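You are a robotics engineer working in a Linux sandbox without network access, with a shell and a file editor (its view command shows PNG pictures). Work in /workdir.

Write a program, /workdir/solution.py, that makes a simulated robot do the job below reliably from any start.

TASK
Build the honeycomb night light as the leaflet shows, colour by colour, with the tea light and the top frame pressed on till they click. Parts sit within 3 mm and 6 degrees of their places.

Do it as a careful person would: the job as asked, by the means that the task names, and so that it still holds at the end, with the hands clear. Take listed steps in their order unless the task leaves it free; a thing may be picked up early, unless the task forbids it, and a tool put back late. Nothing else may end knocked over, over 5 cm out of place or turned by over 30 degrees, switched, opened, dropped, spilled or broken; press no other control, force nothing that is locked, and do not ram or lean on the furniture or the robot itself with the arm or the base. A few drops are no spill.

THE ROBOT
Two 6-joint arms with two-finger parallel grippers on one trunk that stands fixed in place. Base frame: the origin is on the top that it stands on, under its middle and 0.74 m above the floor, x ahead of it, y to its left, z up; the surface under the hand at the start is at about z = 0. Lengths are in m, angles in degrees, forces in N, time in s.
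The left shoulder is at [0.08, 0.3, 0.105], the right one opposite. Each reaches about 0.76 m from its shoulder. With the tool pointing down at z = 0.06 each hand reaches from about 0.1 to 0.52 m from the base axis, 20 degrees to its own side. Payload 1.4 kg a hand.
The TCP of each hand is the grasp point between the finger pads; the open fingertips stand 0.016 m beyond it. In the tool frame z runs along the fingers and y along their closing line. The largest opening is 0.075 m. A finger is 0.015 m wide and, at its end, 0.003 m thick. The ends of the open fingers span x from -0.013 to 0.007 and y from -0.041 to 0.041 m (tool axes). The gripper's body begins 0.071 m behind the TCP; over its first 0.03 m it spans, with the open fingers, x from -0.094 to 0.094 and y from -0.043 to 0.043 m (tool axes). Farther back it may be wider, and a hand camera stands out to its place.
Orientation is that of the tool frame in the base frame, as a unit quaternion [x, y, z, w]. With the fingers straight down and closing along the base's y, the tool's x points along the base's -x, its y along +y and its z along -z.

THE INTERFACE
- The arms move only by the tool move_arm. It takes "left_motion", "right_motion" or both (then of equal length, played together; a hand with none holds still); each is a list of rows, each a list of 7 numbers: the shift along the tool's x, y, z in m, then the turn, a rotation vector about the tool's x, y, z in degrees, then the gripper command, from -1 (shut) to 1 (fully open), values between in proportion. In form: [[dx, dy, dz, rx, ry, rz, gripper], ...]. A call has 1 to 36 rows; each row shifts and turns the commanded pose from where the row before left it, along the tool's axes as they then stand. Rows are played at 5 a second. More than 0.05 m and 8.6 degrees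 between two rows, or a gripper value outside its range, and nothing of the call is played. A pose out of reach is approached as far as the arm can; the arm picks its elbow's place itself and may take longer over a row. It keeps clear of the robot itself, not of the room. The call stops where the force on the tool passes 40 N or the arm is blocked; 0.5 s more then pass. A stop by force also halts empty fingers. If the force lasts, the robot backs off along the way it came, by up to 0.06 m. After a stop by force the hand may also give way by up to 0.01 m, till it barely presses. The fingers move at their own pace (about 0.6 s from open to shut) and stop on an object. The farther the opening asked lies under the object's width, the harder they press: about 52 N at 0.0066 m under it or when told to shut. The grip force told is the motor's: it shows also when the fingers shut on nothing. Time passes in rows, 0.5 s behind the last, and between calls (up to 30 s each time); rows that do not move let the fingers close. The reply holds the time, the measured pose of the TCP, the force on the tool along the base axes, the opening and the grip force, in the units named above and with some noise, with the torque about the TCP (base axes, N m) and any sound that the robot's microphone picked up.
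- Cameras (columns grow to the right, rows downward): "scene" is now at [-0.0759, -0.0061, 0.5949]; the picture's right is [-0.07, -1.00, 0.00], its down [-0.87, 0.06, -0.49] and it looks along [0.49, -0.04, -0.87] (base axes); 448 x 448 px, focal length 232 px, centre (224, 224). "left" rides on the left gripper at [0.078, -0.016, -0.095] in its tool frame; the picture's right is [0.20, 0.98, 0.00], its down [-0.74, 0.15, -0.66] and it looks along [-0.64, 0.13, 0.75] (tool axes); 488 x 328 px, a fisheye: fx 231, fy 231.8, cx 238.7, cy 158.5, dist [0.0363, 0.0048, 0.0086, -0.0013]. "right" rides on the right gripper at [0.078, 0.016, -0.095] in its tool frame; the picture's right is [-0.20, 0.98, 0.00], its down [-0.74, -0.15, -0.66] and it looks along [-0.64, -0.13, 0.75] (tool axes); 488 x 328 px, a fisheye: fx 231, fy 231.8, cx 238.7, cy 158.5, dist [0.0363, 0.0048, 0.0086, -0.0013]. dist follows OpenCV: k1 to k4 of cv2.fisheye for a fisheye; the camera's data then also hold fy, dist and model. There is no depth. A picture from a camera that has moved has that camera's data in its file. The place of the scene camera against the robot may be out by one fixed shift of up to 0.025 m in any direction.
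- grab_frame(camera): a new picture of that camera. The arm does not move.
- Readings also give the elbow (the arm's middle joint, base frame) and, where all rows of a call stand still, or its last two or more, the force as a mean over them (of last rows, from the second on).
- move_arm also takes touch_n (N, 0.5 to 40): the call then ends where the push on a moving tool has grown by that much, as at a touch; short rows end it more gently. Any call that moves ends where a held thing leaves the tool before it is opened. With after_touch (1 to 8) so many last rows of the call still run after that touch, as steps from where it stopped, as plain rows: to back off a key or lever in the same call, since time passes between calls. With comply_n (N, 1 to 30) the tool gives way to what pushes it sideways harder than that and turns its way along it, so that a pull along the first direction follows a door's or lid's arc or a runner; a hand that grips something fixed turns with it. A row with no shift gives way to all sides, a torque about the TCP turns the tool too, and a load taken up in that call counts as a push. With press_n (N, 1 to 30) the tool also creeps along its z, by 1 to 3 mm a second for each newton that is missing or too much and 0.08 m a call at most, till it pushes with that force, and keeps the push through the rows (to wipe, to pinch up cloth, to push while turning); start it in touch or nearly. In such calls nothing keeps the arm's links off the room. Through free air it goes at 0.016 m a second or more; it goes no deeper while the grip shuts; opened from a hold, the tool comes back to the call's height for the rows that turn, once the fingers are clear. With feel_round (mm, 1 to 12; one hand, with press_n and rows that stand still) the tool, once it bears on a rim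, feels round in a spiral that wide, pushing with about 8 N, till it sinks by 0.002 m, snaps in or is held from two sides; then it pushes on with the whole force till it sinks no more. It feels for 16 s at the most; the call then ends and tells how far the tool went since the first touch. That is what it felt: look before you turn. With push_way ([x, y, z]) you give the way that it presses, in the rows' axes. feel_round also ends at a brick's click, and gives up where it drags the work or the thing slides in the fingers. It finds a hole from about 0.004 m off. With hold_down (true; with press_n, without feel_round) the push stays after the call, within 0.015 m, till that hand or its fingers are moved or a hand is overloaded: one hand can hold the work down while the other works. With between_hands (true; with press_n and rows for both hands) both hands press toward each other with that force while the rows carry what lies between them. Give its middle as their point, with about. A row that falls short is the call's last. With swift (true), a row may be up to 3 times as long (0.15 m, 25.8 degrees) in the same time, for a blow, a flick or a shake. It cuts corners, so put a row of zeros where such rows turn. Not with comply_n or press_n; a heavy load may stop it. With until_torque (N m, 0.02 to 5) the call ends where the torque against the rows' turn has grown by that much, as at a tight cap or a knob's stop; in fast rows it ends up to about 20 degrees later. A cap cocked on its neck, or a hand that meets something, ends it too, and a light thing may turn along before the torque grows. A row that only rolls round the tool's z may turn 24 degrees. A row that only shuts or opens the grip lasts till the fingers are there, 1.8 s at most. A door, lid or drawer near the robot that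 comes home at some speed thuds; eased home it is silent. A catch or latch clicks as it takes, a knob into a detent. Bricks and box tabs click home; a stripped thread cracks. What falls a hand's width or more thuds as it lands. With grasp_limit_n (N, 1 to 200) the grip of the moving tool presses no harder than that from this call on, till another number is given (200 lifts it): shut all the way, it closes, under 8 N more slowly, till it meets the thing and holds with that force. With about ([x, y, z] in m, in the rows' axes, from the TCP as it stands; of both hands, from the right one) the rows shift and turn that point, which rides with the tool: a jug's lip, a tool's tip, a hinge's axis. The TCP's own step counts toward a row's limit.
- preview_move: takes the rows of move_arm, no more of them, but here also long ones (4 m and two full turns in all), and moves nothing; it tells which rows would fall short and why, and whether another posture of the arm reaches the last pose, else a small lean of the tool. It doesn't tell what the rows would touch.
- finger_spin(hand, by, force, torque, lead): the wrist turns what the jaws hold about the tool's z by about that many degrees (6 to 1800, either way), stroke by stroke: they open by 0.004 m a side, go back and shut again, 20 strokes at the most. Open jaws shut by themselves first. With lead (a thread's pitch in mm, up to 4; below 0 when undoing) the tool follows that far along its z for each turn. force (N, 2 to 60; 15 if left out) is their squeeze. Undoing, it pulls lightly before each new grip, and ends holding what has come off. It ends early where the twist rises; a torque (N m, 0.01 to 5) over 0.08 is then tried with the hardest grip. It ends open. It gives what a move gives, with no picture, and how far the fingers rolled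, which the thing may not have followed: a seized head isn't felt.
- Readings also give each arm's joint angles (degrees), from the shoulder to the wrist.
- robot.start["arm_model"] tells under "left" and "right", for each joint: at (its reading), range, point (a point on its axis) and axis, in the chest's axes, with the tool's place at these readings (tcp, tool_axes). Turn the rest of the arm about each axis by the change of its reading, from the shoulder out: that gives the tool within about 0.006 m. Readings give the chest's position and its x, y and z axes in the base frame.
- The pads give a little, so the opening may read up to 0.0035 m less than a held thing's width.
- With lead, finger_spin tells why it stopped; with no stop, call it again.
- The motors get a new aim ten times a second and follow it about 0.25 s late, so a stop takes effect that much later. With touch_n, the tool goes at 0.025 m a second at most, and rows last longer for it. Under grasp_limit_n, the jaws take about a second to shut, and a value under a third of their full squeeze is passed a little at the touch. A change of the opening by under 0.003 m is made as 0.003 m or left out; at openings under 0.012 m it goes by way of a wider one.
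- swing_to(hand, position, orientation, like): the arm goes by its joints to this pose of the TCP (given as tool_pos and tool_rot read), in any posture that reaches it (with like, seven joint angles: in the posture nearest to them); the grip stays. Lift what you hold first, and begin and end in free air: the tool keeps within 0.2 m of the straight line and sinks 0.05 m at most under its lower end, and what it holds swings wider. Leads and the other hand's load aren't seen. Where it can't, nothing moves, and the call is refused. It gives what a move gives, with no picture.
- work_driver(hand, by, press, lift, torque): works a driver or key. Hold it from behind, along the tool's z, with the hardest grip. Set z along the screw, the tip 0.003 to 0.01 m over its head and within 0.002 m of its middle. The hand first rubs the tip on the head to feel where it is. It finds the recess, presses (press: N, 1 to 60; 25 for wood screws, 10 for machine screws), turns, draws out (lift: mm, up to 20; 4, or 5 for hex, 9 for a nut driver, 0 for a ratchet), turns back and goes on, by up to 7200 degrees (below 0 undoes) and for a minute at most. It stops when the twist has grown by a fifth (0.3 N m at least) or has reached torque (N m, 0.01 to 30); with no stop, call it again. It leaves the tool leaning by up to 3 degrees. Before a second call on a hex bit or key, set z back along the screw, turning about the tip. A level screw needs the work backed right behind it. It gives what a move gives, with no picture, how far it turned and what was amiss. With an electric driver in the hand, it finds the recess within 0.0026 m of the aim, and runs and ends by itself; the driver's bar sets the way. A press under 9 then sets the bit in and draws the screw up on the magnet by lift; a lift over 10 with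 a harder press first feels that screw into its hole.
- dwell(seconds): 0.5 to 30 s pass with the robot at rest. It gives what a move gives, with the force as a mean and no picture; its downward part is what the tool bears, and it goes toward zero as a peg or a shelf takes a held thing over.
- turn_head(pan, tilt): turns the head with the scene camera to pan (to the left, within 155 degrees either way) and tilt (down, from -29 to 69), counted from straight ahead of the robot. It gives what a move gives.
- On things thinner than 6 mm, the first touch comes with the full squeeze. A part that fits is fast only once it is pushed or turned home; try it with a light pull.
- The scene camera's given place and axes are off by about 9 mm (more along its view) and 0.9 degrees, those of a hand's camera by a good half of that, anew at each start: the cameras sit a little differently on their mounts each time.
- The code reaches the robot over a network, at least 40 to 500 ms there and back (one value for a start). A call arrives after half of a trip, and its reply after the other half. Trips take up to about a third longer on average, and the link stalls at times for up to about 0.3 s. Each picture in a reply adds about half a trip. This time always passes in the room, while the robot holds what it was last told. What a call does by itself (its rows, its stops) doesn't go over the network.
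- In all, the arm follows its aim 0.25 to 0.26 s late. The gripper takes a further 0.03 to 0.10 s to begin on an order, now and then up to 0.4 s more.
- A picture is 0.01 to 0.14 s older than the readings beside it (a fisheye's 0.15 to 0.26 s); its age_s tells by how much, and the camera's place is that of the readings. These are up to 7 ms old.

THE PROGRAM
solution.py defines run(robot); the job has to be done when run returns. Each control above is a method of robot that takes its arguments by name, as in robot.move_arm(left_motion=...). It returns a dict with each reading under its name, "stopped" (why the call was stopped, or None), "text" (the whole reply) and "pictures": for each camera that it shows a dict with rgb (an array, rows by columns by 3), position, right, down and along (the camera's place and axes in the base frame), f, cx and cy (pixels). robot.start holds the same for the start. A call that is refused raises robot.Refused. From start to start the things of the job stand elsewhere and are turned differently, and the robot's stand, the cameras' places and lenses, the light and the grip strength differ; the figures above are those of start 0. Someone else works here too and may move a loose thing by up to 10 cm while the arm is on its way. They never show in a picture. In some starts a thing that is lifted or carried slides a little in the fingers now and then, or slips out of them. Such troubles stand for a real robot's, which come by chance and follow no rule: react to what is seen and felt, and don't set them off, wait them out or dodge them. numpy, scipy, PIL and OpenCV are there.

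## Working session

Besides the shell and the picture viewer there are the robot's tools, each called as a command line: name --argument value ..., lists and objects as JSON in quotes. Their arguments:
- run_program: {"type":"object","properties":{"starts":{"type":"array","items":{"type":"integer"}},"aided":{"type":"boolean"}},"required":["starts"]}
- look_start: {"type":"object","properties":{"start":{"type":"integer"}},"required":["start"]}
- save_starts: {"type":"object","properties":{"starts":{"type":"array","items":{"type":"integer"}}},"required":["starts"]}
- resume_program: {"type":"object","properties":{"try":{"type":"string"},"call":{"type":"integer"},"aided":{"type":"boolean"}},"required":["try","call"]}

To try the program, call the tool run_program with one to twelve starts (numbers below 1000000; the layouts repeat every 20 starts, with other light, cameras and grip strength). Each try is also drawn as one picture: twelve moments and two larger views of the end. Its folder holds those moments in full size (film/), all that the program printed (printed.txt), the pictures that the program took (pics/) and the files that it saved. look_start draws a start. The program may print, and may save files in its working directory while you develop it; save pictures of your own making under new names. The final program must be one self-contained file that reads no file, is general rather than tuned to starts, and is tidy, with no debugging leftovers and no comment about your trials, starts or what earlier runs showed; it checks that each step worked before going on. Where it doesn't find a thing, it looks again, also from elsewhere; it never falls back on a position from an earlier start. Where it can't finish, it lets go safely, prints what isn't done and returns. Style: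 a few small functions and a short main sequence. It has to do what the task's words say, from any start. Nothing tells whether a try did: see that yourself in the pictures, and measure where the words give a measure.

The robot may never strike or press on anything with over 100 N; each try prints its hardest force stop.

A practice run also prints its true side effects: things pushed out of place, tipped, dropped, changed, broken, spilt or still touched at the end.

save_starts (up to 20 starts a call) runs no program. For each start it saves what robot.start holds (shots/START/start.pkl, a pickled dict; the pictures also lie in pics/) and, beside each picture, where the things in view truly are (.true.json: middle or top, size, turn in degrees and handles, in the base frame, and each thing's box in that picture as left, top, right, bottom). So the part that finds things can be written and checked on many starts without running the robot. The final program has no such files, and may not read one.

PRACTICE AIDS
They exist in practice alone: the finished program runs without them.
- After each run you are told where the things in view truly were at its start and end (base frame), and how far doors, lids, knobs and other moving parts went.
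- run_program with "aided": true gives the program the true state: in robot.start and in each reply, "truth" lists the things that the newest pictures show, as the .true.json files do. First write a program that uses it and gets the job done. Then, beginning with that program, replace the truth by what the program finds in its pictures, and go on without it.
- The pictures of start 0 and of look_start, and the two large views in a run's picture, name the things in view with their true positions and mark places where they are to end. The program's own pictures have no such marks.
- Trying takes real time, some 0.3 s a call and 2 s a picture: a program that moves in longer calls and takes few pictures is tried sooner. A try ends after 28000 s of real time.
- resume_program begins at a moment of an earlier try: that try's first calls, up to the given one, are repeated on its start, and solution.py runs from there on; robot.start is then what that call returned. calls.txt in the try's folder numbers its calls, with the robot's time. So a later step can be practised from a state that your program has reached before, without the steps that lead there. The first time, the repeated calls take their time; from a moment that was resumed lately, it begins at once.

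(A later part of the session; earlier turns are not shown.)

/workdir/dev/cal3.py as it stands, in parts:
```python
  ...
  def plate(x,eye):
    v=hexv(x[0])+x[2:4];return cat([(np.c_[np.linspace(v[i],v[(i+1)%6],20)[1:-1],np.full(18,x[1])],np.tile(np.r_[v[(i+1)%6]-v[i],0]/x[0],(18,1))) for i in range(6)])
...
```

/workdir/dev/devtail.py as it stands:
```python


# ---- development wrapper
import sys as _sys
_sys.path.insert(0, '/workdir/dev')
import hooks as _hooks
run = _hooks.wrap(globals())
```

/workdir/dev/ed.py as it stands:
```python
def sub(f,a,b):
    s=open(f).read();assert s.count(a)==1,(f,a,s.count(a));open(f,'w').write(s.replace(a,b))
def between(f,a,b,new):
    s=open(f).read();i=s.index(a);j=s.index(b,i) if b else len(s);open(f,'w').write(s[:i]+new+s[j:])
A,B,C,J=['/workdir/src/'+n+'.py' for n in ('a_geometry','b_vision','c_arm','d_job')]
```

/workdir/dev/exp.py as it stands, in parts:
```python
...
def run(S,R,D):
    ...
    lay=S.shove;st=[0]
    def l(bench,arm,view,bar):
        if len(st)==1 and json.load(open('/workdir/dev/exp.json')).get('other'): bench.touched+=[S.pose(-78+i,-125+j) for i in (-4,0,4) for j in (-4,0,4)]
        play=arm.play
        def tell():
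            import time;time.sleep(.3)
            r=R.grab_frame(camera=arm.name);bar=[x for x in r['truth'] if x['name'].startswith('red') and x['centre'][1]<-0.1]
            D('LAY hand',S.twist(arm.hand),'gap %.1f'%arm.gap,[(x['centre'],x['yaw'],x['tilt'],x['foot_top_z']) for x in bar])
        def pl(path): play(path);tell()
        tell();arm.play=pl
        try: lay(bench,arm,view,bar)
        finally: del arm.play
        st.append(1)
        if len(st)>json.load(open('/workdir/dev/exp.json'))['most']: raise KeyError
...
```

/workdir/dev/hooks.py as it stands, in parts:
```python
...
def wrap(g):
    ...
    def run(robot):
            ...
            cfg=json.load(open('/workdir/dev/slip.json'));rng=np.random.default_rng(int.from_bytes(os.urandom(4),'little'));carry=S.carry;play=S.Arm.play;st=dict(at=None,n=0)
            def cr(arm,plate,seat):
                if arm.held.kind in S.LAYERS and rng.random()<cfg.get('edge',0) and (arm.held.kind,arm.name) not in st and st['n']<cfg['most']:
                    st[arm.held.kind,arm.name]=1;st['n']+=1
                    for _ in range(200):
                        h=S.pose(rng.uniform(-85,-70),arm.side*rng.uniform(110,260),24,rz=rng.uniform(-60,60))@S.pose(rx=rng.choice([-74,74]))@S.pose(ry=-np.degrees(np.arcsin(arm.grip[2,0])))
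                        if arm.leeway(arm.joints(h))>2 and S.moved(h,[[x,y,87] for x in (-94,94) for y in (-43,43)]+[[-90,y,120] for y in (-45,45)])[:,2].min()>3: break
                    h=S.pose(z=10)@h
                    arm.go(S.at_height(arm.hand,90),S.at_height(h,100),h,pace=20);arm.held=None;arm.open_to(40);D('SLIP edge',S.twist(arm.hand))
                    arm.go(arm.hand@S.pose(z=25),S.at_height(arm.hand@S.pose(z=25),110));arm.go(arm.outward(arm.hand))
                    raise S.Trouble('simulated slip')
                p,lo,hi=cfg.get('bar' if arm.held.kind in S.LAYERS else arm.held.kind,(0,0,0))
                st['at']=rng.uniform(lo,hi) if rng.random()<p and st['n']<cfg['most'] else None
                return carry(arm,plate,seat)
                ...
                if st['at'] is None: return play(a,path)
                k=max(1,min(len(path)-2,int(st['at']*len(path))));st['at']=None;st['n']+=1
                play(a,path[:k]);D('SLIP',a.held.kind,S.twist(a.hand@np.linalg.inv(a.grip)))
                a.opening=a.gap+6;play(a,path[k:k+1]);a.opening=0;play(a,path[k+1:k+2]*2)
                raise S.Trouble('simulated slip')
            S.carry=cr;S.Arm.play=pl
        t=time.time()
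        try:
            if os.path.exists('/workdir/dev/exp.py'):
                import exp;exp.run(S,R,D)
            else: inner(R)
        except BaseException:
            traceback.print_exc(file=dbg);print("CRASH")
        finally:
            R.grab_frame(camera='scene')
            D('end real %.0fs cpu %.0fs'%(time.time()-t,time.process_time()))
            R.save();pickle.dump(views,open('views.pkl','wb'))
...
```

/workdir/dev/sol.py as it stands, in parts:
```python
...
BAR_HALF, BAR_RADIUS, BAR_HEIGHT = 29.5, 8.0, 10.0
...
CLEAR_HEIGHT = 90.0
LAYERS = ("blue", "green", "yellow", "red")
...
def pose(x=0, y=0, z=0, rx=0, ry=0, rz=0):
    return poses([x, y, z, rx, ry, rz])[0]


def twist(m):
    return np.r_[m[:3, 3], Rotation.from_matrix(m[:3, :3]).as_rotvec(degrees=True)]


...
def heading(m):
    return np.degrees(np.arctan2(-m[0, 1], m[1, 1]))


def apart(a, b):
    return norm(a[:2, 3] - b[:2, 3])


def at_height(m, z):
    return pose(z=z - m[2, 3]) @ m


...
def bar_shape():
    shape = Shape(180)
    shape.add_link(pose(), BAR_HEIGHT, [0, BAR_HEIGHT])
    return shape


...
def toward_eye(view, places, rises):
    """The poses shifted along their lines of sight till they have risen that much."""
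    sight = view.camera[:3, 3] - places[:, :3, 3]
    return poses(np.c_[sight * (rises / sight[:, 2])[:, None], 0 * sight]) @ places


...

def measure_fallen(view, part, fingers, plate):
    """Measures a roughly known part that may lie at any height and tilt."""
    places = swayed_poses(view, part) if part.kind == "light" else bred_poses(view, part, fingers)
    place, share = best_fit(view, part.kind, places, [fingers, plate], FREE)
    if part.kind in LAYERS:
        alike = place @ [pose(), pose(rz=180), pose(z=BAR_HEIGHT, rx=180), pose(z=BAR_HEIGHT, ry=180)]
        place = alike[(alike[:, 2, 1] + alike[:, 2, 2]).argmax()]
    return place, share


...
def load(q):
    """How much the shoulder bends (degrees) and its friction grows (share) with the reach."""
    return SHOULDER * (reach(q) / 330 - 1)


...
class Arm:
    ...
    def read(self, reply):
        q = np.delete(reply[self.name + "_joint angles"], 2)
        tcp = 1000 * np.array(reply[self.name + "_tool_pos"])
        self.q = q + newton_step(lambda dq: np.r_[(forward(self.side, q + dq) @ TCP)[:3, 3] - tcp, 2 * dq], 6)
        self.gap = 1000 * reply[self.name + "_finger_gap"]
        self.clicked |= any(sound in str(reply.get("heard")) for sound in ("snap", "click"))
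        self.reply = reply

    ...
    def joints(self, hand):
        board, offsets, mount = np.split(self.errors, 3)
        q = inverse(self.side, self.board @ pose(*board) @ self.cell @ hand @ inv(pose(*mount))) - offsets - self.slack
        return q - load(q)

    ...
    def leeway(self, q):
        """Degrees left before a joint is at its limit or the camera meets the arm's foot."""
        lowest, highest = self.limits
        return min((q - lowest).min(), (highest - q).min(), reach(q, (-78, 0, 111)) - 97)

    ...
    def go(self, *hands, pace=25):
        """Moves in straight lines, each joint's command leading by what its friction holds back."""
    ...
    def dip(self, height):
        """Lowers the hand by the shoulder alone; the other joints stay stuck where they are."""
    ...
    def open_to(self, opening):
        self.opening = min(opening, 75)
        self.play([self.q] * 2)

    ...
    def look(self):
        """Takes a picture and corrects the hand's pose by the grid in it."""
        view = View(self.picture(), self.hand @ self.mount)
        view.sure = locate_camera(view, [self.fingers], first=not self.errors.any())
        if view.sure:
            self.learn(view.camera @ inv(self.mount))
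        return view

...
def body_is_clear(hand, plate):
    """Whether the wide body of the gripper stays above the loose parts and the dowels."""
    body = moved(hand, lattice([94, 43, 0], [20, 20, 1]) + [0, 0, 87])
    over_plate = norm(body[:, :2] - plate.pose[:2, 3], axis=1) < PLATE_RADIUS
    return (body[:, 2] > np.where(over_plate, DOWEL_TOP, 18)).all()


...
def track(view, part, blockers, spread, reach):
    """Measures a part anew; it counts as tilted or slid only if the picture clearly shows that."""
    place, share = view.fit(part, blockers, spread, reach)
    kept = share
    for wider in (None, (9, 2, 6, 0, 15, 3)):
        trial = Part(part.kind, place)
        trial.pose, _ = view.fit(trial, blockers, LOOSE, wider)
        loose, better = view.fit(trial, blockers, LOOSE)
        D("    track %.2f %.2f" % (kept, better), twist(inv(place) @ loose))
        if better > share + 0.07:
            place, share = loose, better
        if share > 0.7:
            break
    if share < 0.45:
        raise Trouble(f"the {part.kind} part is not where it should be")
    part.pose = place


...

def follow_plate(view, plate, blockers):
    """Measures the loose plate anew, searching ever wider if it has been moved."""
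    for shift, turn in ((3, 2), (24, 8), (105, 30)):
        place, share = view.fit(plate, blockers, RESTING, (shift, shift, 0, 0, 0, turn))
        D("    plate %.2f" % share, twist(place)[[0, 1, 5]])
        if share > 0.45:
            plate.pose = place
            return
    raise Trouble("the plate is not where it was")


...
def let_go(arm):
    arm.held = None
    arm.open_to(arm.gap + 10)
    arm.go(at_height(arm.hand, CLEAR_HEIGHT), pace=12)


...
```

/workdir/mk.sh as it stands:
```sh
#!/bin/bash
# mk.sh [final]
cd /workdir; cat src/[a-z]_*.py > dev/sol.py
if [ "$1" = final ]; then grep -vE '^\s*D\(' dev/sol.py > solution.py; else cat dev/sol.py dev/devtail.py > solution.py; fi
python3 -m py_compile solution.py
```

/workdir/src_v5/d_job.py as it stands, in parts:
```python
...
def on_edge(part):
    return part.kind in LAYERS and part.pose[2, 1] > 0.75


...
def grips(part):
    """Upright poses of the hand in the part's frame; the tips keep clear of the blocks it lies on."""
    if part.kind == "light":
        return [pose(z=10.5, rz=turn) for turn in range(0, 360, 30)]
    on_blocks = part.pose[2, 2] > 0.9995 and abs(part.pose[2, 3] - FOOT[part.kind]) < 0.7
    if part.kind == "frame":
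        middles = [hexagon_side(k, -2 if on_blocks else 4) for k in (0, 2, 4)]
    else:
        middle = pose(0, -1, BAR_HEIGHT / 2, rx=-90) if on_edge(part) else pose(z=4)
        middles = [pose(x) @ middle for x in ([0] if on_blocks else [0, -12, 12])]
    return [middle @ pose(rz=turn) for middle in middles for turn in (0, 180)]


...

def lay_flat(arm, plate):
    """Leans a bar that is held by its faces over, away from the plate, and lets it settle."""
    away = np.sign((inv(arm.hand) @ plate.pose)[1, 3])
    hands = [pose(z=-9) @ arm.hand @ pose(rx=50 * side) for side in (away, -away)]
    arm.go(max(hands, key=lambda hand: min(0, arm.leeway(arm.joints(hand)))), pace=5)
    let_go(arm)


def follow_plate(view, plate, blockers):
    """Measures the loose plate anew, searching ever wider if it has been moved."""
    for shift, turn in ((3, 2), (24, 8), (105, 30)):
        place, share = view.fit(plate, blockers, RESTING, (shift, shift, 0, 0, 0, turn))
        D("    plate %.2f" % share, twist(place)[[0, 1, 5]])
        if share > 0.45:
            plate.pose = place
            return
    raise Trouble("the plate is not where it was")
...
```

```bash
cd /workdir; cp src/d_job.py dev/d_job_shove.py; cp src_v5/d_job.py src/d_job.py; diff -rq src src_v5; sed -n '1,/^def locate_camera/p' src/b_vision.py; sed -n '/^class Shape/,$p' src/a_geometry.py
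```

```text
# ---------------------------------------------------------------- pictures

# hue from, hue to, saturation from, saturation to; the board counts as neutral grey
COLOURS = {"blue": (195, 240, 0.4, 1), "green": (95, 155, 0.3, 1), "yellow": (41, 80, 0.42, 1),
           "red": (-20, 16, 0.4, 1), "frame": (18, 38, 0.46, 1), "plate": (0, 360, 0, 0.55),
           "light": (0, 360, 0, 0.45)}
GAMMA = 1.8
# How freely a fit may shift and turn a part along its own axes.
RESTING = (10, 10, 0.02, 0.02, 0.02, 10)
GRIPPED = (0.05, 0.05, 0.05, 0.1, 0.1, 0.2)
LOOSE = (5, 5, 5, 2, 8, 5)
FREE = (10, 10, 10, 15, 15, 15)


def sample(image, uv, how=cv2.INTER_LINEAR):
    uv = np.clip(uv, -50, 2000).astype(np.float32)
    if uv.ndim == 2:
        return sample(image, uv[None], how)[0]
    return cv2.remap(image, uv[..., 0], uv[..., 1], how, borderMode=cv2.BORDER_REPLICATE)


class View:
    """One picture, the camera's pose and its lens."""

    def __init__(self, picture, camera):
        self.camera = camera
        self.rgb = picture["rgb"].astype(np.float32)
        self.focal = np.array([picture["f"], picture.get("fy", picture["f"])])
        self.centre = np.array([picture["cx"], picture["cy"]])
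        self.angles = np.linspace(0, 1.5, 1500)
        self.radii = np.tan(self.angles)
        if "dist" in picture:
            self.radii = self.angles * np.polyval([*picture["dist"][::-1], 1], self.angles ** 2)
        smooth = cv2.GaussianBlur(self.rgb, (0, 0), 0.9)
        value = smooth.max(2)
        board = np.median(smooth[(value < 115) & (value > 30) & (smooth.min(2) > value / 2)], 0)
        self.hsv = cv2.cvtColor(smooth / board, cv2.COLOR_RGB2HSV)
        du, dv = (cv2.Sobel(smooth, -1, *order, scale=1 / 8) for order in ((1, 0), (0, 1)))
        self.slopes = np.dstack([(du * du).sum(2), 2 * (du * dv).sum(2), (dv * dv).sum(2)])

    def project(self, points):
        p = (points - self.camera[:3, 3]) @ self.camera[:3, :3]
        off_axis = np.maximum(np.hypot(p[..., 0], p[..., 1]), 1e-9)
        radius = np.interp(np.arctan2(off_axis, p[..., 2]), self.angles, self.radii)
        return p[..., :2] * (radius / off_axis)[..., None] * self.focal + self.centre

    def rays(self, uv):
        flat = (uv - self.centre) / self.focal
        angle = np.interp(norm(flat, axis=1), self.radii, self.angles)
        return np.c_[unit(flat) * np.sin(angle)[:, None], np.cos(angle)] @ self.camera[:3, :3].T

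    def covers(self, uv):
        size = np.array(self.rgb.shape[1::-1])
        return ((uv > 3) & (uv < size - 4)).all(-1) & (norm(uv - self.centre, axis=-1) < 250)

    def outline(self, place, points, tangents):
        """Pixels of edge points, and the edges' normals there."""
        uv = self.project(moved(place, points))
        along = unit(self.project(moved(place, points + 0.1 * tangents)) - uv)
        return uv, along[..., ::-1] * [-1, 1]

    def colour_mask(self, kind):
        hue_from, hue_to, pale, strong = COLOURS[kind]
        hue, saturation, value = cv2.split(self.hsv)
        lit = value > np.maximum(0.55 * cv2.dilate(value, np.ones((5, 5))), 0.5 if pale else 1.4)
        return (((hue - hue_from) % 360 <= hue_to - hue_from) & (saturation >= pale)
                & (saturation <= strong) & lit).astype(np.float32)

    def uncovered(self, parts):
        """Mask of the pixels that none of these parts covers."""
        mask = np.ones(self.rgb.shape[:2], np.uint8)
        for part in parts:
            for corners in part.shape.corners:
                uv = self.project(moved(part.pose, corners)).round().astype(np.int32)
                cv2.fillConvexPoly(mask, cv2.convexHull(uv), 0)
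        return mask

    def visible_edges(self, part, blockers):
        eye = moved(inv(part.pose), self.camera[:3, 3])[0]
        points, tangents, wall, bulge = np.split(part.shape.edges, [3, 6, 7], axis=1)
        points = points + bulge * unit(np.cross(tangents, eye - points))
        uv, normals = self.outline(part.pose, points, tangents)
        twins = points + wall * [0, 0, 1]
        spacing = abs(((self.project(moved(part.pose, twins)) - uv) * normals).sum(1))
        keep = self.covers(uv) & ((spacing > 2.5) | (wall[:, 0] == 0) | part.shape.hides(eye, twins))
        for other in {part, *blockers}:
            change = inv(other.pose) @ part.pose
            keep[keep] = ~other.shape.hides(moved(change, eye)[0], moved(change, points[keep]))
        return points[keep], tangents[keep]

    def crossings(self, uv, normals, window, lines):
        """Offset along each normal to the best colour step (or light line), and its weight."""
        steps = np.arange(-window - 4, window + 4.1, 0.5)
        across = uv[:, None] + steps[:, None] * normals[:, None]
        along = normals[:, None, ::-1] * [1, -1]
        shifts = range(-3, 4) if lines else (-0.7, 0, 0.7)
        profile = np.mean([sample(self.rgb, across + s * along, cv2.INTER_CUBIC) for s in shifts], 0)
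        if lines:
            answer = -2 * gaussian_filter1d(profile.mean(2), 2.2, 1, order=2, truncate=6)
        else:
            level = profile.clip(1).mean(1, keepdims=True)
            linear = level * (profile.clip(1) / level) ** GAMMA / GAMMA
            answer = norm(gaussian_filter1d(linear, 1.4, 1, order=1), axis=2) / 5 - 0.3
        best = np.where(abs(steps) <= window, answer, -np.inf).argmax(1)
        before, top, after = (answer[np.arange(len(uv)), best + k] for k in (-1, 0, 1))
        fine = np.clip((after - before) / np.maximum(2 * top - before - after, 1e-9), -1, 1) / 4
        return steps[best] + fine, np.clip(top, 0, 1) * (top >= np.maximum(before, after))

    def snap(self, place, points, tangents, spread, lines=False, prior=None):
        """Pulls edge points onto the picture. Gives the pose and which points agree with it."""
        prior = place if prior is None else prior
        probes = poses(np.vstack([np.zeros(6), 0.01 * np.eye(6)]))
        for window in (3, 2, 1.5, 1.5):
            uv, normals = self.outline(place, points, tangents)
            offset, weight = self.crossings(uv, normals, window, lines)
            for _ in range(3):
                miss = ((self.project(moved(place @ probes, points)) - uv) * normals).sum(2) - offset
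                slope = (miss[1:] - miss[0]) / 0.01
                trust = weight * (window / 3 / ((window / 3) ** 2 + miss[0] ** 2)) ** 2
                pull = slope @ (trust * miss[0]) + twist(inv(prior) @ place) / np.square(spread)
                stiffness = (slope * trust) @ slope.T + np.diag(1 / np.square(spread))
                place = place @ pose(*-np.linalg.solve(stiffness, pull))
        return place, (weight > 0.1) & (abs(miss[0]) < 0.7)

    def contrast(self, places, points, tangents):
        """How strong the colour steps are on which each of these poses lays the edge points."""
        pick = slice(None, None, len(points) // 100 + 1)
        scores = []
        for batch in np.array_split(places, len(places) // 1000 + 1):
            uv, n = self.outline(batch, points[pick], tangents[pick])
            square = (sample(self.slopes, uv) * (n[..., [0, 0, 1]] * n[..., [0, 1, 1]])).sum(2)
            scores.append((np.tanh(np.sqrt(square.clip(0)) / 25) * self.covers(uv)).mean(1))
        return np.concatenate(scores)

    def fit(self, part, blockers, spread, reach=None):
        """Measures a part near its pose. Gives the pose and the share of edges that agree."""
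        trial = Part(part.kind, part.pose, part.shape)
        blockers = [other for other in blockers if other is not part]
        edges = self.visible_edges(trial, blockers)
        if reach is not None and len(edges[0]) >= 20:
            size = norm(edges[0], axis=1).max()
            steps = [1.5] * 3 + [np.degrees(2 / size)] * 3
            places = part.pose @ poses(lattice(reach, steps))
            trial.pose = places[self.contrast(places, *edges).argmax()]
            edges = self.visible_edges(trial, blockers)
        if len(edges[0]) < 20:
            return part.pose, 0.0
        place, agree = self.snap(trial.pose, *edges, spread, prior=part.pose)
        return place, agree.mean()

    def tint(self, part, blockers):
        """Share of the part's visible rim that has the part's colour."""
        points, tangents = self.visible_edges(part, blockers)
        uv = self.project(moved(part.pose, points + 1.5 * np.cross([0, 0, 1], tangents)))
        return sample(self.colour_mask(part.kind), uv).mean() if len(uv) else 0.0


def bare_board(view, blockers):
    """Mask of the dark, even pixels that no finger or part is known to cover."""
    value = cv2.GaussianBlur(view.rgb.max(2), (0, 0), 1.5)
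    even = cv2.morphologyEx(value, cv2.MORPH_GRADIENT, np.ones((7, 7))) < 16
    return (even & (view.hsv[..., 2] < 1.5) & (view.hsv[..., 1] < 0.3)) * view.uncovered(blockers)


def search_grid(view, mask, reach):
    """Tries heights and turns of the camera till the light lines repeat at the grid's pitch."""
    grey = view.rgb.mean(2)
    lines = (cv2.GaussianBlur(grey, (0, 0), 1) - cv2.GaussianBlur(grey, (0, 0), 2.2)) * mask
    v, u = np.unravel_index(np.argsort(-lines, axis=None)[:mask.sum() // 16:2], lines.shape)
    rays = view.rays(np.c_[u, v])
    rays = rays[rays[:, 2] < -0.45].astype(np.float32)
    best = (0, view.camera)
    for turn in poses(lattice([0, 0, 0, *reach[1:]], [1, 1, 1, 1.2, 1.2, 1.5])):
        turned = rays @ turn[:3, :3].T.astype(np.float32)
        heights = view.camera[2, 3] + lattice(reach[:1], [4])
        phase = (2 * np.pi / GRID * heights[..., None]).astype(np.float32) * turned[:, :2] / turned[:, 2:]
        waves = np.cos(phase).sum(1) + 1j * np.sin(phase).sum(1)
        k = abs(waves).prod(1).argmax()
        if abs(waves[k]).prod() > best[0]:
            shift = np.angle(waves[k]) / (2 * np.pi) * GRID - view.camera[:2, 3]
            camera = turn @ view.camera
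            camera[:3, 3] = [*view.camera[:2, 3] + shift - GRID * np.round(shift / GRID), *heights[k]]
            best = (abs(waves[k]).prod(), camera)
    view.camera = best[1]


def snap_grid(view, mask):
    """Refines the camera's pose on the grid lines and tells whether they agree with it."""
    origin = pose(*GRID * np.round(view.camera[:2, 3] / GRID))
    line = lattice([12 * GRID, 12 * GRID, 0], [GRID, 5, 1]) + [0, 2.5, 0]
    points = np.vstack([line, line[:, [1, 0, 2]]])
    tangents = np.repeat([[0.0, 1, 0], [1, 0, 0]], len(line), axis=0)
    uv = view.project(moved(origin, points))
    keep = view.covers(uv) & (sample(mask, uv, cv2.INTER_NEAREST) > 0)
    keep &= norm(points, axis=1) < min(12 * GRID, 2 * view.camera[2, 3])
    if keep.sum() < 60:
        return False
    place, agree = view.snap(origin, points[keep], tangents[keep], [10, 10, 10, 3, 3, 3], lines=True)
    view.camera = origin @ inv(place) @ view.camera
    return agree.mean() > 0.6


def locate_camera(view, blockers, first):
class Shape:
    """Convex solids, and points on the edges that a picture shows of them."""

    def __init__(self, period=360):
        self.period, self.radius = period, 0
        self.corners, self.planes = [], []
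        self.edges = np.zeros((0, 8))

    def add_solid(self, corners):
        self.radius = max(self.radius, norm(corners[:, :2], axis=1).max())
        self.corners.append(corners)
        self.planes.append(np.unique(ConvexHull(corners).equations.round(5), axis=0))

    def add_edges(self, points, tangents, wall=0, bulge=0):
        """wall: height to the twin edge; bulge: radius of the cylinder whose flank it is."""
        extra = np.tile([wall, bulge], (len(points), 1))
        self.edges = np.vstack([self.edges, np.c_[points, unit(tangents), extra]])

    def add_rim(self, points, wall=0):
        self.add_edges(points, np.roll(points, -1, 0) - np.roll(points, 1, 0), wall)

    def add_prism(self, outline, height, corners=None):
        self.add_solid(prism(outline if corners is None else corners, height))
        self.add_rim(outline + [0, 0, height], -height)
        self.add_rim(outline, height)

    def add_flanks(self, foot, radius, height):
        axis = foot + np.outer(np.arange(3, height - 3, 3), [0, 0, 1])
        for bulge in (radius, -radius):
            self.add_edges(axis, np.tile([0.0, 0, 1], (len(axis), 1)), bulge=bulge)

    def add_link(self, place, height, holes):
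        flank = np.linspace([-BAR_HALF, -BAR_RADIUS, 0], [BAR_HALF, -BAR_RADIUS, 0], 19)[1:-1]
        half = np.vstack([flank, circle(BAR_RADIUS, 9, -90, 180) + [BAR_HALF, 0, 0]])
        self.add_prism(moved(place, np.vstack([half, -half])), height)
        for x, z in itertools.product((-DOWEL_CIRCLE / 2, DOWEL_CIRCLE / 2), holes):
            self.add_rim(moved(place, circle(DOWEL_RADIUS, 14) + [x, 0, z]))

    def add_shape(self, other, place):
        for corners in other.corners:
            self.add_solid(moved(place, corners))
        points, tangents, extra = np.split(other.edges, [3, 6], axis=1)
        self.edges = np.vstack([self.edges, np.c_[moved(place, points), tangents @ place[:3, :3].T, extra]])

    def hides(self, eye, points):
        """Which points lie behind a solid as seen from the eye (both in the shape's frame)."""
        hidden = np.zeros(len(points), bool)
        for planes in self.planes:
            rate = (points - eye) @ planes[:, :3].T + 1e-12
            cut = -(planes[:, :3] @ eye + planes[:, 3] + 0.15) / rate
            enter = np.where(rate < 0, cut, 0).max(1)
            hidden |= enter < np.where(rate > 0, cut, 1).min(1).clip(max=1)
        return hidden


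def plate_shape():
    shape = Shape(60)
    corners = circle(PLATE_RADIUS, 6)
    sides = [np.linspace(a, b, 24)[1:-1] for a, b in zip(corners, np.roll(corners, -1, 0))]
    shape.add_solid(prism(corners, PLATE_TOP))
    shape.add_solid(prism(circle(LIGHT_RADIUS + 2, 16), RING_TOP))
    shape.add_rim(np.vstack(sides) + [0, 0, PLATE_TOP])
    for foot in circle(DOWEL_CIRCLE, 6) + [0, 0, PLATE_TOP]:
        shape.add_solid(prism(circle(DOWEL_RADIUS, 8) + foot, DOWEL_TOP - PLATE_TOP))
        shape.add_flanks(foot, DOWEL_RADIUS, DOWEL_TOP - PLATE_TOP)
    return shape


def bar_shape():
    shape = Shape(180)
    shape.add_link(pose(), BAR_HEIGHT, [0, BAR_HEIGHT])
    return shape


def frame_shape():
    shape = Shape(120)
    for k in range(6):
        upper = k % 2 == 0
        shape.add_link(hexagon_side(k, upper * BAR_HEIGHT / 2), BAR_HEIGHT / 2, [BAR_HEIGHT / 2] * upper)
    return shape


def light_shape():
    shape = Shape(1)
    bevel = np.array([0, 0, 0.7])
    shape.add_prism(circle(LIGHT_RADIUS, 48) + bevel, LIGHT_HEIGHT - bevel[2], circle(LIGHT_RADIUS, 16) + bevel)
    shape.add_flanks(np.zeros(3), LIGHT_RADIUS, LIGHT_HEIGHT)
    shape.add_solid(np.vstack([circle(5, 6) + [0, 0, LIGHT_HEIGHT], circle(3, 6) + [0, 0, FLAME_TOP]]))
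    return shape


def finger_shape(gap):
    """The fingers in the hand's frame: origin between the tips, z up, x away from the camera."""
    shape = Shape()
    sections = [np.array([[x, y + gap / 2, z] for x in (-7.5, back) for y in (-0.3, thickness)])
                for z, back, thickness in ((-0.5, 8, 3.5), (30, 22, 10), (62, 75, 27), (90, 94, 27))]
    for side, k in itertools.product((1, -1), range(3)):
        shape.add_solid(np.vstack(sections[k:k + 2]) * [1, side, 1])
    return shape


SHAPES = dict.fromkeys(LAYERS, bar_shape())
SHAPES.update(plate=plate_shape(), frame=frame_shape(), light=light_shape())


class Part:
    def __init__(self, kind, place, shape=None):
        self.kind, self.pose, self.shape = kind, place, shape or SHAPES[kind]
```

```bash
cd /workdir; PYTHONPATH=dev:$PYTHONPATH python3 - <<'E'
from ed import *
between(J,'def lay_flat(arm, plate):','def follow_plate(','''def lay_flat(arm, plate):
    """Sets a bar that is held by its faces down aslant, and draws the fingers out from under it."""
    taken = arm.source @ arm.grip
    upright = pose(*taken[:3, 3], rz=heading(taken))
    away = np.sign((inv(upright) @ plate.pose)[1, 3])
    hand = max((upright @ pose(rx=52 * side) for side in (away, -away)),
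               key=lambda hand: (body_is_clear(hand, plate), min(0, arm.leeway(arm.joints(hand)))))
    arm.go(pose(z=9) @ hand, pace=5)
    arm.dip(hand[2, 3])
    arm.held = None
    arm.open_to(arm.gap + 6)
    arm.go(at_height(hand @ pose(z=22), hand[2, 3] + 7), pace=5)
    arm.go(at_height(upright, CLEAR_HEIGHT))


''')
sub(J,'''    """Measures a part anew; it counts as tilted or slid only if the picture clearly shows that."""
''','''    """Measures a part anew; it counts as tilted or slid only if the picture clearly shows that."""
    if on_edge(part):
        return
''')
sub(B,'''        place = alike[(alike[:, 2, 1] + alike[:, 2, 2]).argmax()]
    return place, share
''','''        place = stood_up(view, alike[(alike[:, 2, 1] + alike[:, 2, 2]).argmax()])
    return place, share
''')
sub(B,'''def measure_fallen(''','''def stood_up(view, bar):
    """A bar on its edge shows little of its depth; if it is near the board, it is stood on it."""
    middle, lying = bar @ pose(z=BAR_HEIGHT / 2, rx=-90), pose(rx=90) @ pose(z=-BAR_HEIGHT / 2)
    if middle[2, 2] < 0.96 or abs(middle[2, 3] - BAR_RADIUS) > 6:
        return bar
    level = pose(*middle[:3, 3], rz=heading(middle))
    return toward_eye(view, level[None], BAR_RADIUS - level[2:3, 3])[0] @ lying


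def measure_fallen(''')
X='dev/exp.py'
s=open(X).read().replace('S.shove','S.lay_flat').replace('bench,arm,view,bar','arm,plate')
s='\n'.join(l for l in s.split('\n') if "get('other')" not in l)
s=s.replace("        play=arm.play\n","""        if json.load(open('/workdir/dev/exp.json')).get('move') and not st[0]:
            st[0]=1
            goal=S.pose(rng.uniform(-70,60),-rng.uniform(100,190),rz=rng.uniform(-30,60))@S.pose(*-arm.source[:2,3])@arm.source@arm.grip
            D('LAY moved',S.twist(goal))
            arm.go(S.at_height(arm.hand,60),S.at_height(goal,60),S.pose(z=20)@goal);arm.look();arm.go(S.pose(z=1)@goal,pace=5);S.let_go(arm);return
        play=arm.play
""")
open(X,'w').write(s)
E
echo '{"most":3}' > dev/exp.json; ./mk.sh
```

```text
(no output)
```

resume_program --try "024_start113" --call 390 --aided true

```text
start 113: the program ran to its end; ended at 782 s after 91 calls; force stops 0; side effects: none; picture: runs/032_start113/film.png
truly, at the start (base frame, m): dowelled hexagon plate middle [0.356, -0.042, 0.051], turned -93.0 degrees; blue drilled bar middle [0.306, 0.136, 0.031], turned -3.0 degrees; blue drilled bar middle [0.402, -0.169, 0.031], turned -3.0 degrees; blue drilled bar middle [0.42, 0.231, 0.031], turned -3.0 degrees; green drilled bar middle [0.413, 0.081, 0.031], turned -3.0 degrees; green drilled bar middle [0.308, 0.186, 0.031], turned -3.0 degrees; green drilled bar middle [0.29, -0.214, 0.031], turned -3.0 degrees; yellow drilled bar middle [0.31, 0.236, 0.031], turned -3.0 degrees; yellow drilled bar middle [0.4, -0.219, 0.031], turned -3.0 degrees; yellow drilled bar middle [0.416, 0.131, 0.031], turned -3.0 degrees; red drilled bar middle [0.292, -0.164, 0.031], turned -3.0 degrees; red drilled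 bar middle [0.418, 0.181, 0.031], turned -3.0 degrees; red drilled bar middle [0.303, 0.086, 0.031], turned -3.0 degrees; battery tea light middle [0.351, 0.294, 0.038], turned -93.0 degrees; hexagon top frame middle [0.343, -0.329, 0.032], turned -93.0 degrees; black craft board middle [0.356, -0.042, 0.014], turned -93.0 degrees
truly, at the end (base frame, m): dowelled hexagon plate middle [0.354, -0.041, 0.051], turned -93.0 degrees; blue drilled bar middle [0.332, 0.001, 0.032], turned 27.0 degrees; blue drilled bar middle [0.401, -0.044, 0.032], turned 87.0 degrees; green drilled bar middle [0.307, -0.039, 0.042], turned -93.0 degrees; green drilled bar middle [0.38, -0.002, 0.042], turned -33.0 degrees; green drilled bar middle [0.376, -0.083, 0.042], turned 27.0 degrees; yellow drilled bar middle [0.329, -0.081, 0.052], turned -32.0 degrees; yellow drilled bar middle [0.402, -0.043, 0.052], turned 87.0 degrees; yellow drilled bar middle [0.333, 0.001, 0.052], turned 27.0 degrees; red drilled bar middle [0.376, -0.083, 0.062], turned 27.0 degrees; red drilled bar middle [0.418, 0.181, 0.031], turned -3.0 degrees; red drilled bar middle [0.307, -0.039, 0.062], turned -93.0 degrees; battery tea light middle [0.354, -0.041, 0.046], turned -159.0 degrees; hexagon top frame middle [0.343, -0.329, 0.032], turned -93.0 degrees
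```

```bash
cd /workdir; d=$(ls -d runs/0*_start113 | tail -1); echo $d; grep  "LAY\|TROUBLE\|seated\|Error\|closed" $d/dbg.txt | cut -c1-150 | tail -24
```

```text
runs/032_start113
#42   closed gap 9.5 [ 0.18  0.97  0.75  0.11 -0.03  0.41]
#45 LAY hand [ -83.30 -108.38   22.34   -1.22   -6.91  -19.25] gap 9.5 [([0.298, -0.142, 0.042], -22.0, 90, [0.034, 0.05])]
#47 LAY hand [ -81.70 -110.28   16.94   50.85   -9.45  -17.88] gap 9.1 [([0.299, -0.144, 0.035], -17.0, 38, [0.024, 0.047])]
#49 LAY hand [ -83.32 -109.07   12.18   51.23   -7.83  -18.20] gap 9.1 [([0.298, -0.143, 0.031], -16.0, 38, [0.018, 0.043])]
#51 LAY hand [ -82.69 -106.42   12.41   52.39   -7.29  -17.83] gap 9.1 [([0.299, -0.141, 0.031], -16.0, 37, [0.018, 0.043])]
#53 LAY hand [ -81.89 -104.26   12.90   53.61   -6.35  -17.69] gap 9.1 [([0.3, -0.139, 0.031], -15.0, 36, [0.018, 0.044])]
#55 LAY hand [ -81.76 -104.82   12.23   53.34   -6.36  -17.85] gap 15.0 [([0.299, -0.137, 0.028], -17.0, 34, [0.019, 0.036])]
#57 LAY hand [ -88.83 -124.02   16.65   51.86   -8.63  -17.52] gap 15.0 [([0.298, -0.142, 0.024], -17.0, 0, [0.019, 0.029])]
#59 LAY hand [ -83.17 -107.73   91.20    0.26    0.15  -19.36] gap 15.0 [([0.298, -0.142, 0.024], -17.0, 0, [0.019, 0.029])]
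#59 TROUBLE the red bar stood on its edge
#71   closed gap 15.0 [-0.46  0.49 -0.07  0.04 -0.07  0.14]
#88   seated 0.96 [ 0.02  0.04 -0.05 -0.99  0.13 -0.26] [ 0.18 -0.23  0.01]
```

```bash
cd /workdir; PYTHONPATH=dev:$PYTHONPATH python3 - <<'E'
from ed import *
between(J,'def lay_flat(arm, plate):','def follow_plate(','''def lay_flat(arm, plate):
    """Sets a bar that is held by its faces down aslant, and draws the fingers out from under it."""
    middle, grip = levelled(arm.source @ EDGE_UP), inv(EDGE_UP) @ arm.grip
    away = np.sign((inv(middle) @ plate.pose)[1, 3])
    hand = max((middle @ pose(rx=52 * side) @ grip for side in (away, -away)),
               key=lambda hand: (body_is_clear(hand, plate), min(0, arm.leeway(arm.joints(hand)))))
    arm.go(pose(z=9) @ hand, pace=5)
    arm.dip(hand[2, 3] + 1)
    arm.held = None
    arm.open_to(arm.gap + 6)
    arm.go(at_height(hand @ pose(z=22), hand[2, 3] + 7), pace=5)
    arm.go(at_height(middle @ grip, CLEAR_HEIGHT))


''')
between(B,'def stood_up(','def measure_fallen(','''def stood_up(view, bar):
    """A bar on its edge shows little of its depth; if it is near the board, it is stood on it."""
    middle = bar @ EDGE_UP
    if middle[2, 2] < 0.96 or abs(middle[2, 3] - BAR_RADIUS) > 6:
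        return bar
    return toward_eye(view, levelled(middle)[None], BAR_RADIUS - middle[2:3, 3])[0] @ inv(EDGE_UP)


''')
sub(A,'''def apart(a, b):''','''def levelled(m):
    return pose(*m[:3, 3], rz=heading(m))


def apart(a, b):''')
sub(A,'''SHAPES = dict.fromkeys(LAYERS, bar_shape())
''','''# The middle of a bar, turned so that z points to one of its long edges.
EDGE_UP = pose(z=BAR_HEIGHT / 2, rx=-90)
SHAPES = dict.fromkeys(LAYERS, bar_shape())
''')
sub(J,"middle = pose(0, -1, BAR_HEIGHT / 2, rx=-90) if on_edge(part)","middle = EDGE_UP @ pose(z=-1) if on_edge(part)")
E
echo '{"most":4,"move":1}' > dev/exp.json; ./mk.sh
```

```text
(no output)
```

resume_program --try "024_start113" --call 390 --aided true

```text
start 113: the program ran to its end; ended at 947 s after 186 calls; force stops 0; side effects: none; picture: runs/033_start113/film.png
truly, at the start (base frame, m): dowelled hexagon plate middle [0.356, -0.042, 0.051], turned -93.0 degrees; blue drilled bar middle [0.306, 0.136, 0.031], turned -3.0 degrees; blue drilled bar middle [0.402, -0.169, 0.031], turned -3.0 degrees; blue drilled bar middle [0.42, 0.231, 0.031], turned -3.0 degrees; green drilled bar middle [0.413, 0.081, 0.031], turned -3.0 degrees; green drilled bar middle [0.308, 0.186, 0.031], turned -3.0 degrees; green drilled bar middle [0.29, -0.214, 0.031], turned -3.0 degrees; yellow drilled bar middle [0.31, 0.236, 0.031], turned -3.0 degrees; yellow drilled bar middle [0.4, -0.219, 0.031], turned -3.0 degrees; yellow drilled bar middle [0.416, 0.131, 0.031], turned -3.0 degrees; red drilled bar middle [0.292, -0.164, 0.031], turned -3.0 degrees; red drilled bar middle [0.418, 0.181, 0.031], turned -3.0 degrees; red drilled bar middle [0.303, 0.086, 0.031], turned -3.0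 degrees; battery tea light middle [0.351, 0.294, 0.038], turned -93.0 degrees; hexagon top frame middle [0.343, -0.329, 0.032], turned -93.0 degrees; black craft board middle [0.356, -0.042, 0.014], turned -93.0 degrees
truly, at the end (base frame, m): dowelled hexagon plate middle [0.354, -0.041, 0.051], turned -93.0 degrees; blue drilled bar middle [0.332, 0.001, 0.032], turned 27.0 degrees; blue drilled bar middle [0.401, -0.044, 0.032], turned 87.0 degrees; green drilled bar middle [0.307, -0.039, 0.042], turned -93.0 degrees; green drilled bar middle [0.38, -0.002, 0.042], turned -33.0 degrees; green drilled bar middle [0.375, -0.084, 0.042], turned 27.0 degrees; yellow drilled bar middle [0.328, -0.081, 0.052], turned -33.0 degrees; yellow drilled bar middle [0.401, -0.044, 0.052], turned 87.0 degrees; yellow drilled bar middle [0.332, 0.001, 0.052], turned 27.0 degrees; red drilled bar middle [0.376, -0.084, 0.062], turned 27.0 degrees; red drilled bar middle [0.418, 0.181, 0.031], turned -3.0 degrees; red drilled bar middle [0.307, -0.039, 0.062], turned -93.0 degrees; battery tea light middle [0.354, -0.041, 0.046], turned -159.0 degrees; hexagon top frame middle [0.343, -0.329, 0.032], turned -93.0 degrees
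```

resume_program --try "024_start113" --call 390 --aided true

```text
start 113: the program ran to its end; ended at 772 s after 81 calls; force stops 0; side effects: none; picture: runs/034_start113/film.png
truly, at the start (base frame, m): dowelled hexagon plate middle [0.356, -0.042, 0.051], turned -93.0 degrees; blue drilled bar middle [0.306, 0.136, 0.031], turned -3.0 degrees; blue drilled bar middle [0.402, -0.169, 0.031], turned -3.0 degrees; blue drilled bar middle [0.42, 0.231, 0.031], turned -3.0 degrees; green drilled bar middle [0.413, 0.081, 0.031], turned -3.0 degrees; green drilled bar middle [0.308, 0.186, 0.031], turned -3.0 degrees; green drilled bar middle [0.29, -0.214, 0.031], turned -3.0 degrees; yellow drilled bar middle [0.31, 0.236, 0.031], turned -3.0 degrees; yellow drilled bar middle [0.4, -0.219, 0.031], turned -3.0 degrees; yellow drilled bar middle [0.416, 0.131, 0.031], turned -3.0 degrees; red drilled bar middle [0.292, -0.164, 0.031], turned -3.0 degrees; red drilled bar middle [0.418, 0.181, 0.031], turned -3.0 degrees; red drilled bar middle [0.303, 0.086, 0.031], turned -3.0 degrees; battery tea light middle [0.351, 0.294, 0.038], turned -93.0 degrees; hexagon top frame middle [0.343, -0.329, 0.032], turned -93.0 degrees; black craft board middle [0.356, -0.042, 0.014], turned -93.0 degrees
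truly, at the end (base frame, m): dowelled hexagon plate middle [0.354, -0.042, 0.051], turned -93.0 degrees; blue drilled bar middle [0.332, 0.0, 0.032], turned 27.0 degrees; blue drilled bar middle [0.401, -0.044, 0.032], turned 87.0 degrees; green drilled bar middle [0.307, -0.039, 0.042], turned -93.0 degrees; green drilled bar middle [0.38, -0.002, 0.042], turned -33.0 degrees; green drilled bar middle [0.375, -0.084, 0.042], turned 27.0 degrees; yellow drilled bar middle [0.328, -0.082, 0.052], turned -33.0 degrees; yellow drilled bar middle [0.401, -0.044, 0.052], turned 87.0 degrees; yellow drilled bar middle [0.332, 0.0, 0.052], turned 27.0 degrees; red drilled bar middle [0.376, -0.083, 0.062], turned 27.0 degrees; red drilled bar middle [0.418, 0.181, 0.031], turned -3.0 degrees; red drilled bar middle [0.306, -0.039, 0.062], turned -93.0 degrees; battery tea light middle [0.354, -0.042, 0.046], turned -159.0 degrees; hexagon top frame middle [0.343, -0.329, 0.032], turned -93.0 degrees
```

resume_program --try "024_start113" --call 390 --aided true

```text
start 113: the program ran to its end; ended at 811 s after 106 calls; force stops 0; side effects: none; picture: runs/035_start113/film.png
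truly, at the start (base frame, m): dowelled hexagon plate middle [0.356, -0.042, 0.051], turned -93.0 degrees; blue drilled bar middle [0.306, 0.136, 0.031], turned -3.0 degrees; blue drilled bar middle [0.402, -0.169, 0.031], turned -3.0 degrees; blue drilled bar middle [0.42, 0.231, 0.031], turned -3.0 degrees; green drilled bar middle [0.413, 0.081, 0.031], turned -3.0 degrees; green drilled bar middle [0.308, 0.186, 0.031], turned -3.0 degrees; green drilled bar middle [0.29, -0.214, 0.031], turned -3.0 degrees; yellow drilled bar middle [0.31, 0.236, 0.031], turned -3.0 degrees; yellow drilled bar middle [0.4, -0.219, 0.031], turned -3.0 degrees; yellow drilled bar middle [0.416, 0.131, 0.031], turned -3.0 degrees; red drilled bar middle [0.292, -0.164, 0.031], turned -3.0 degrees; red drilled bar middle [0.418, 0.181, 0.031], turned -3.0 degrees; red drilled bar middle [0.303, 0.086, 0.031], turned -3.0 degrees; battery tea light middle [0.351, 0.294, 0.038], turned -93.0 degrees; hexagon top frame middle [0.343, -0.329, 0.032], turned -93.0 degrees; black craft board middle [0.356, -0.042, 0.014], turned -93.0 degrees
truly, at the end (base frame, m): dowelled hexagon plate middle [0.354, -0.041, 0.051], turned -93.0 degrees; blue drilled bar middle [0.332, 0.001, 0.032], turned 27.0 degrees; blue drilled bar middle [0.401, -0.044, 0.032], turned 87.0 degrees; green drilled bar middle [0.307, -0.039, 0.042], turned -93.0 degrees; green drilled bar middle [0.38, -0.002, 0.042], turned -33.0 degrees; green drilled bar middle [0.376, -0.083, 0.042], turned 27.0 degrees; yellow drilled bar middle [0.329, -0.081, 0.052], turned -32.0 degrees; yellow drilled bar middle [0.402, -0.044, 0.052], turned 87.0 degrees; yellow drilled bar middle [0.333, 0.001, 0.052], turned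 27.0 degrees; red drilled bar middle [0.376, -0.084, 0.062], turned 27.0 degrees; red drilled bar middle [0.418, 0.181, 0.031], turned -3.0 degrees; red drilled bar middle [0.307, -0.039, 0.062], turned -93.0 degrees; battery tea light middle [0.354, -0.041, 0.046], turned -159.0 degrees; hexagon top frame middle [0.343, -0.329, 0.032], turned -93.0 degrees
```

```bash
cd /workdir; for d in $(ls -d runs/0*_start113 | tail -3); do echo $d; grep -B1 "LAY moved\|TROUBLE\|seated\|Error" $d/dbg.txt | grep "LAY\|TROUBLE\|seated\|Error" | cut -c1-150 | tail -14; done
```

```text
runs/033_start113
#44 LAY moved [  17.31 -125.01    7.15    1.80   -6.93   29.62]
#49 TROUBLE the red bar stood on its edge
#80 LAY hand [  43.98 -106.77   89.69    2.11   -6.92   27.08] gap 15.4 [([0.407, -0.161, 0.028], 50.0, 35, [0.019, 0.037])]
#80 TROUBLE the red bar stood on its edge
#102 TROUBLE the grip missed the red part
#122 TROUBLE the grip missed the red part
#144 TROUBLE the grip missed the red part
#183   seated 0.87 [-0.01 -0.06 -0.16  0.63  0.25 -0.04] [-0.27 -0.48 -0.38]
runs/034_start113
#44 LAY moved [  33.45 -148.40    7.14   -3.02   -6.68  -48.18]
#49 TROUBLE the red bar stood on its edge
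#78   seated 0.85 [ 0.02  0.10 -0.16 -1.51  0.19 -0.05] [-0.33 -0.67 -0.25]
runs/035_start113
#44 LAY moved [ -41.45 -140.82    7.76    2.23   -6.92   33.64]
#49 TROUBLE the red bar stood on its edge
#79 LAY hand [ -26.72 -131.12   90.50    2.47   -6.75   33.99] gap 15.4 [([0.344, -0.171, 0.024], 29.0, 0, [0.019, 0.029])]
#79 TROUBLE the red bar stood on its edge
#103   seated 0.91 [ 0.01 -0.01  0.29 -0.13  0.47 -0.04] [ 0.05 -0.20 -0.10]
```

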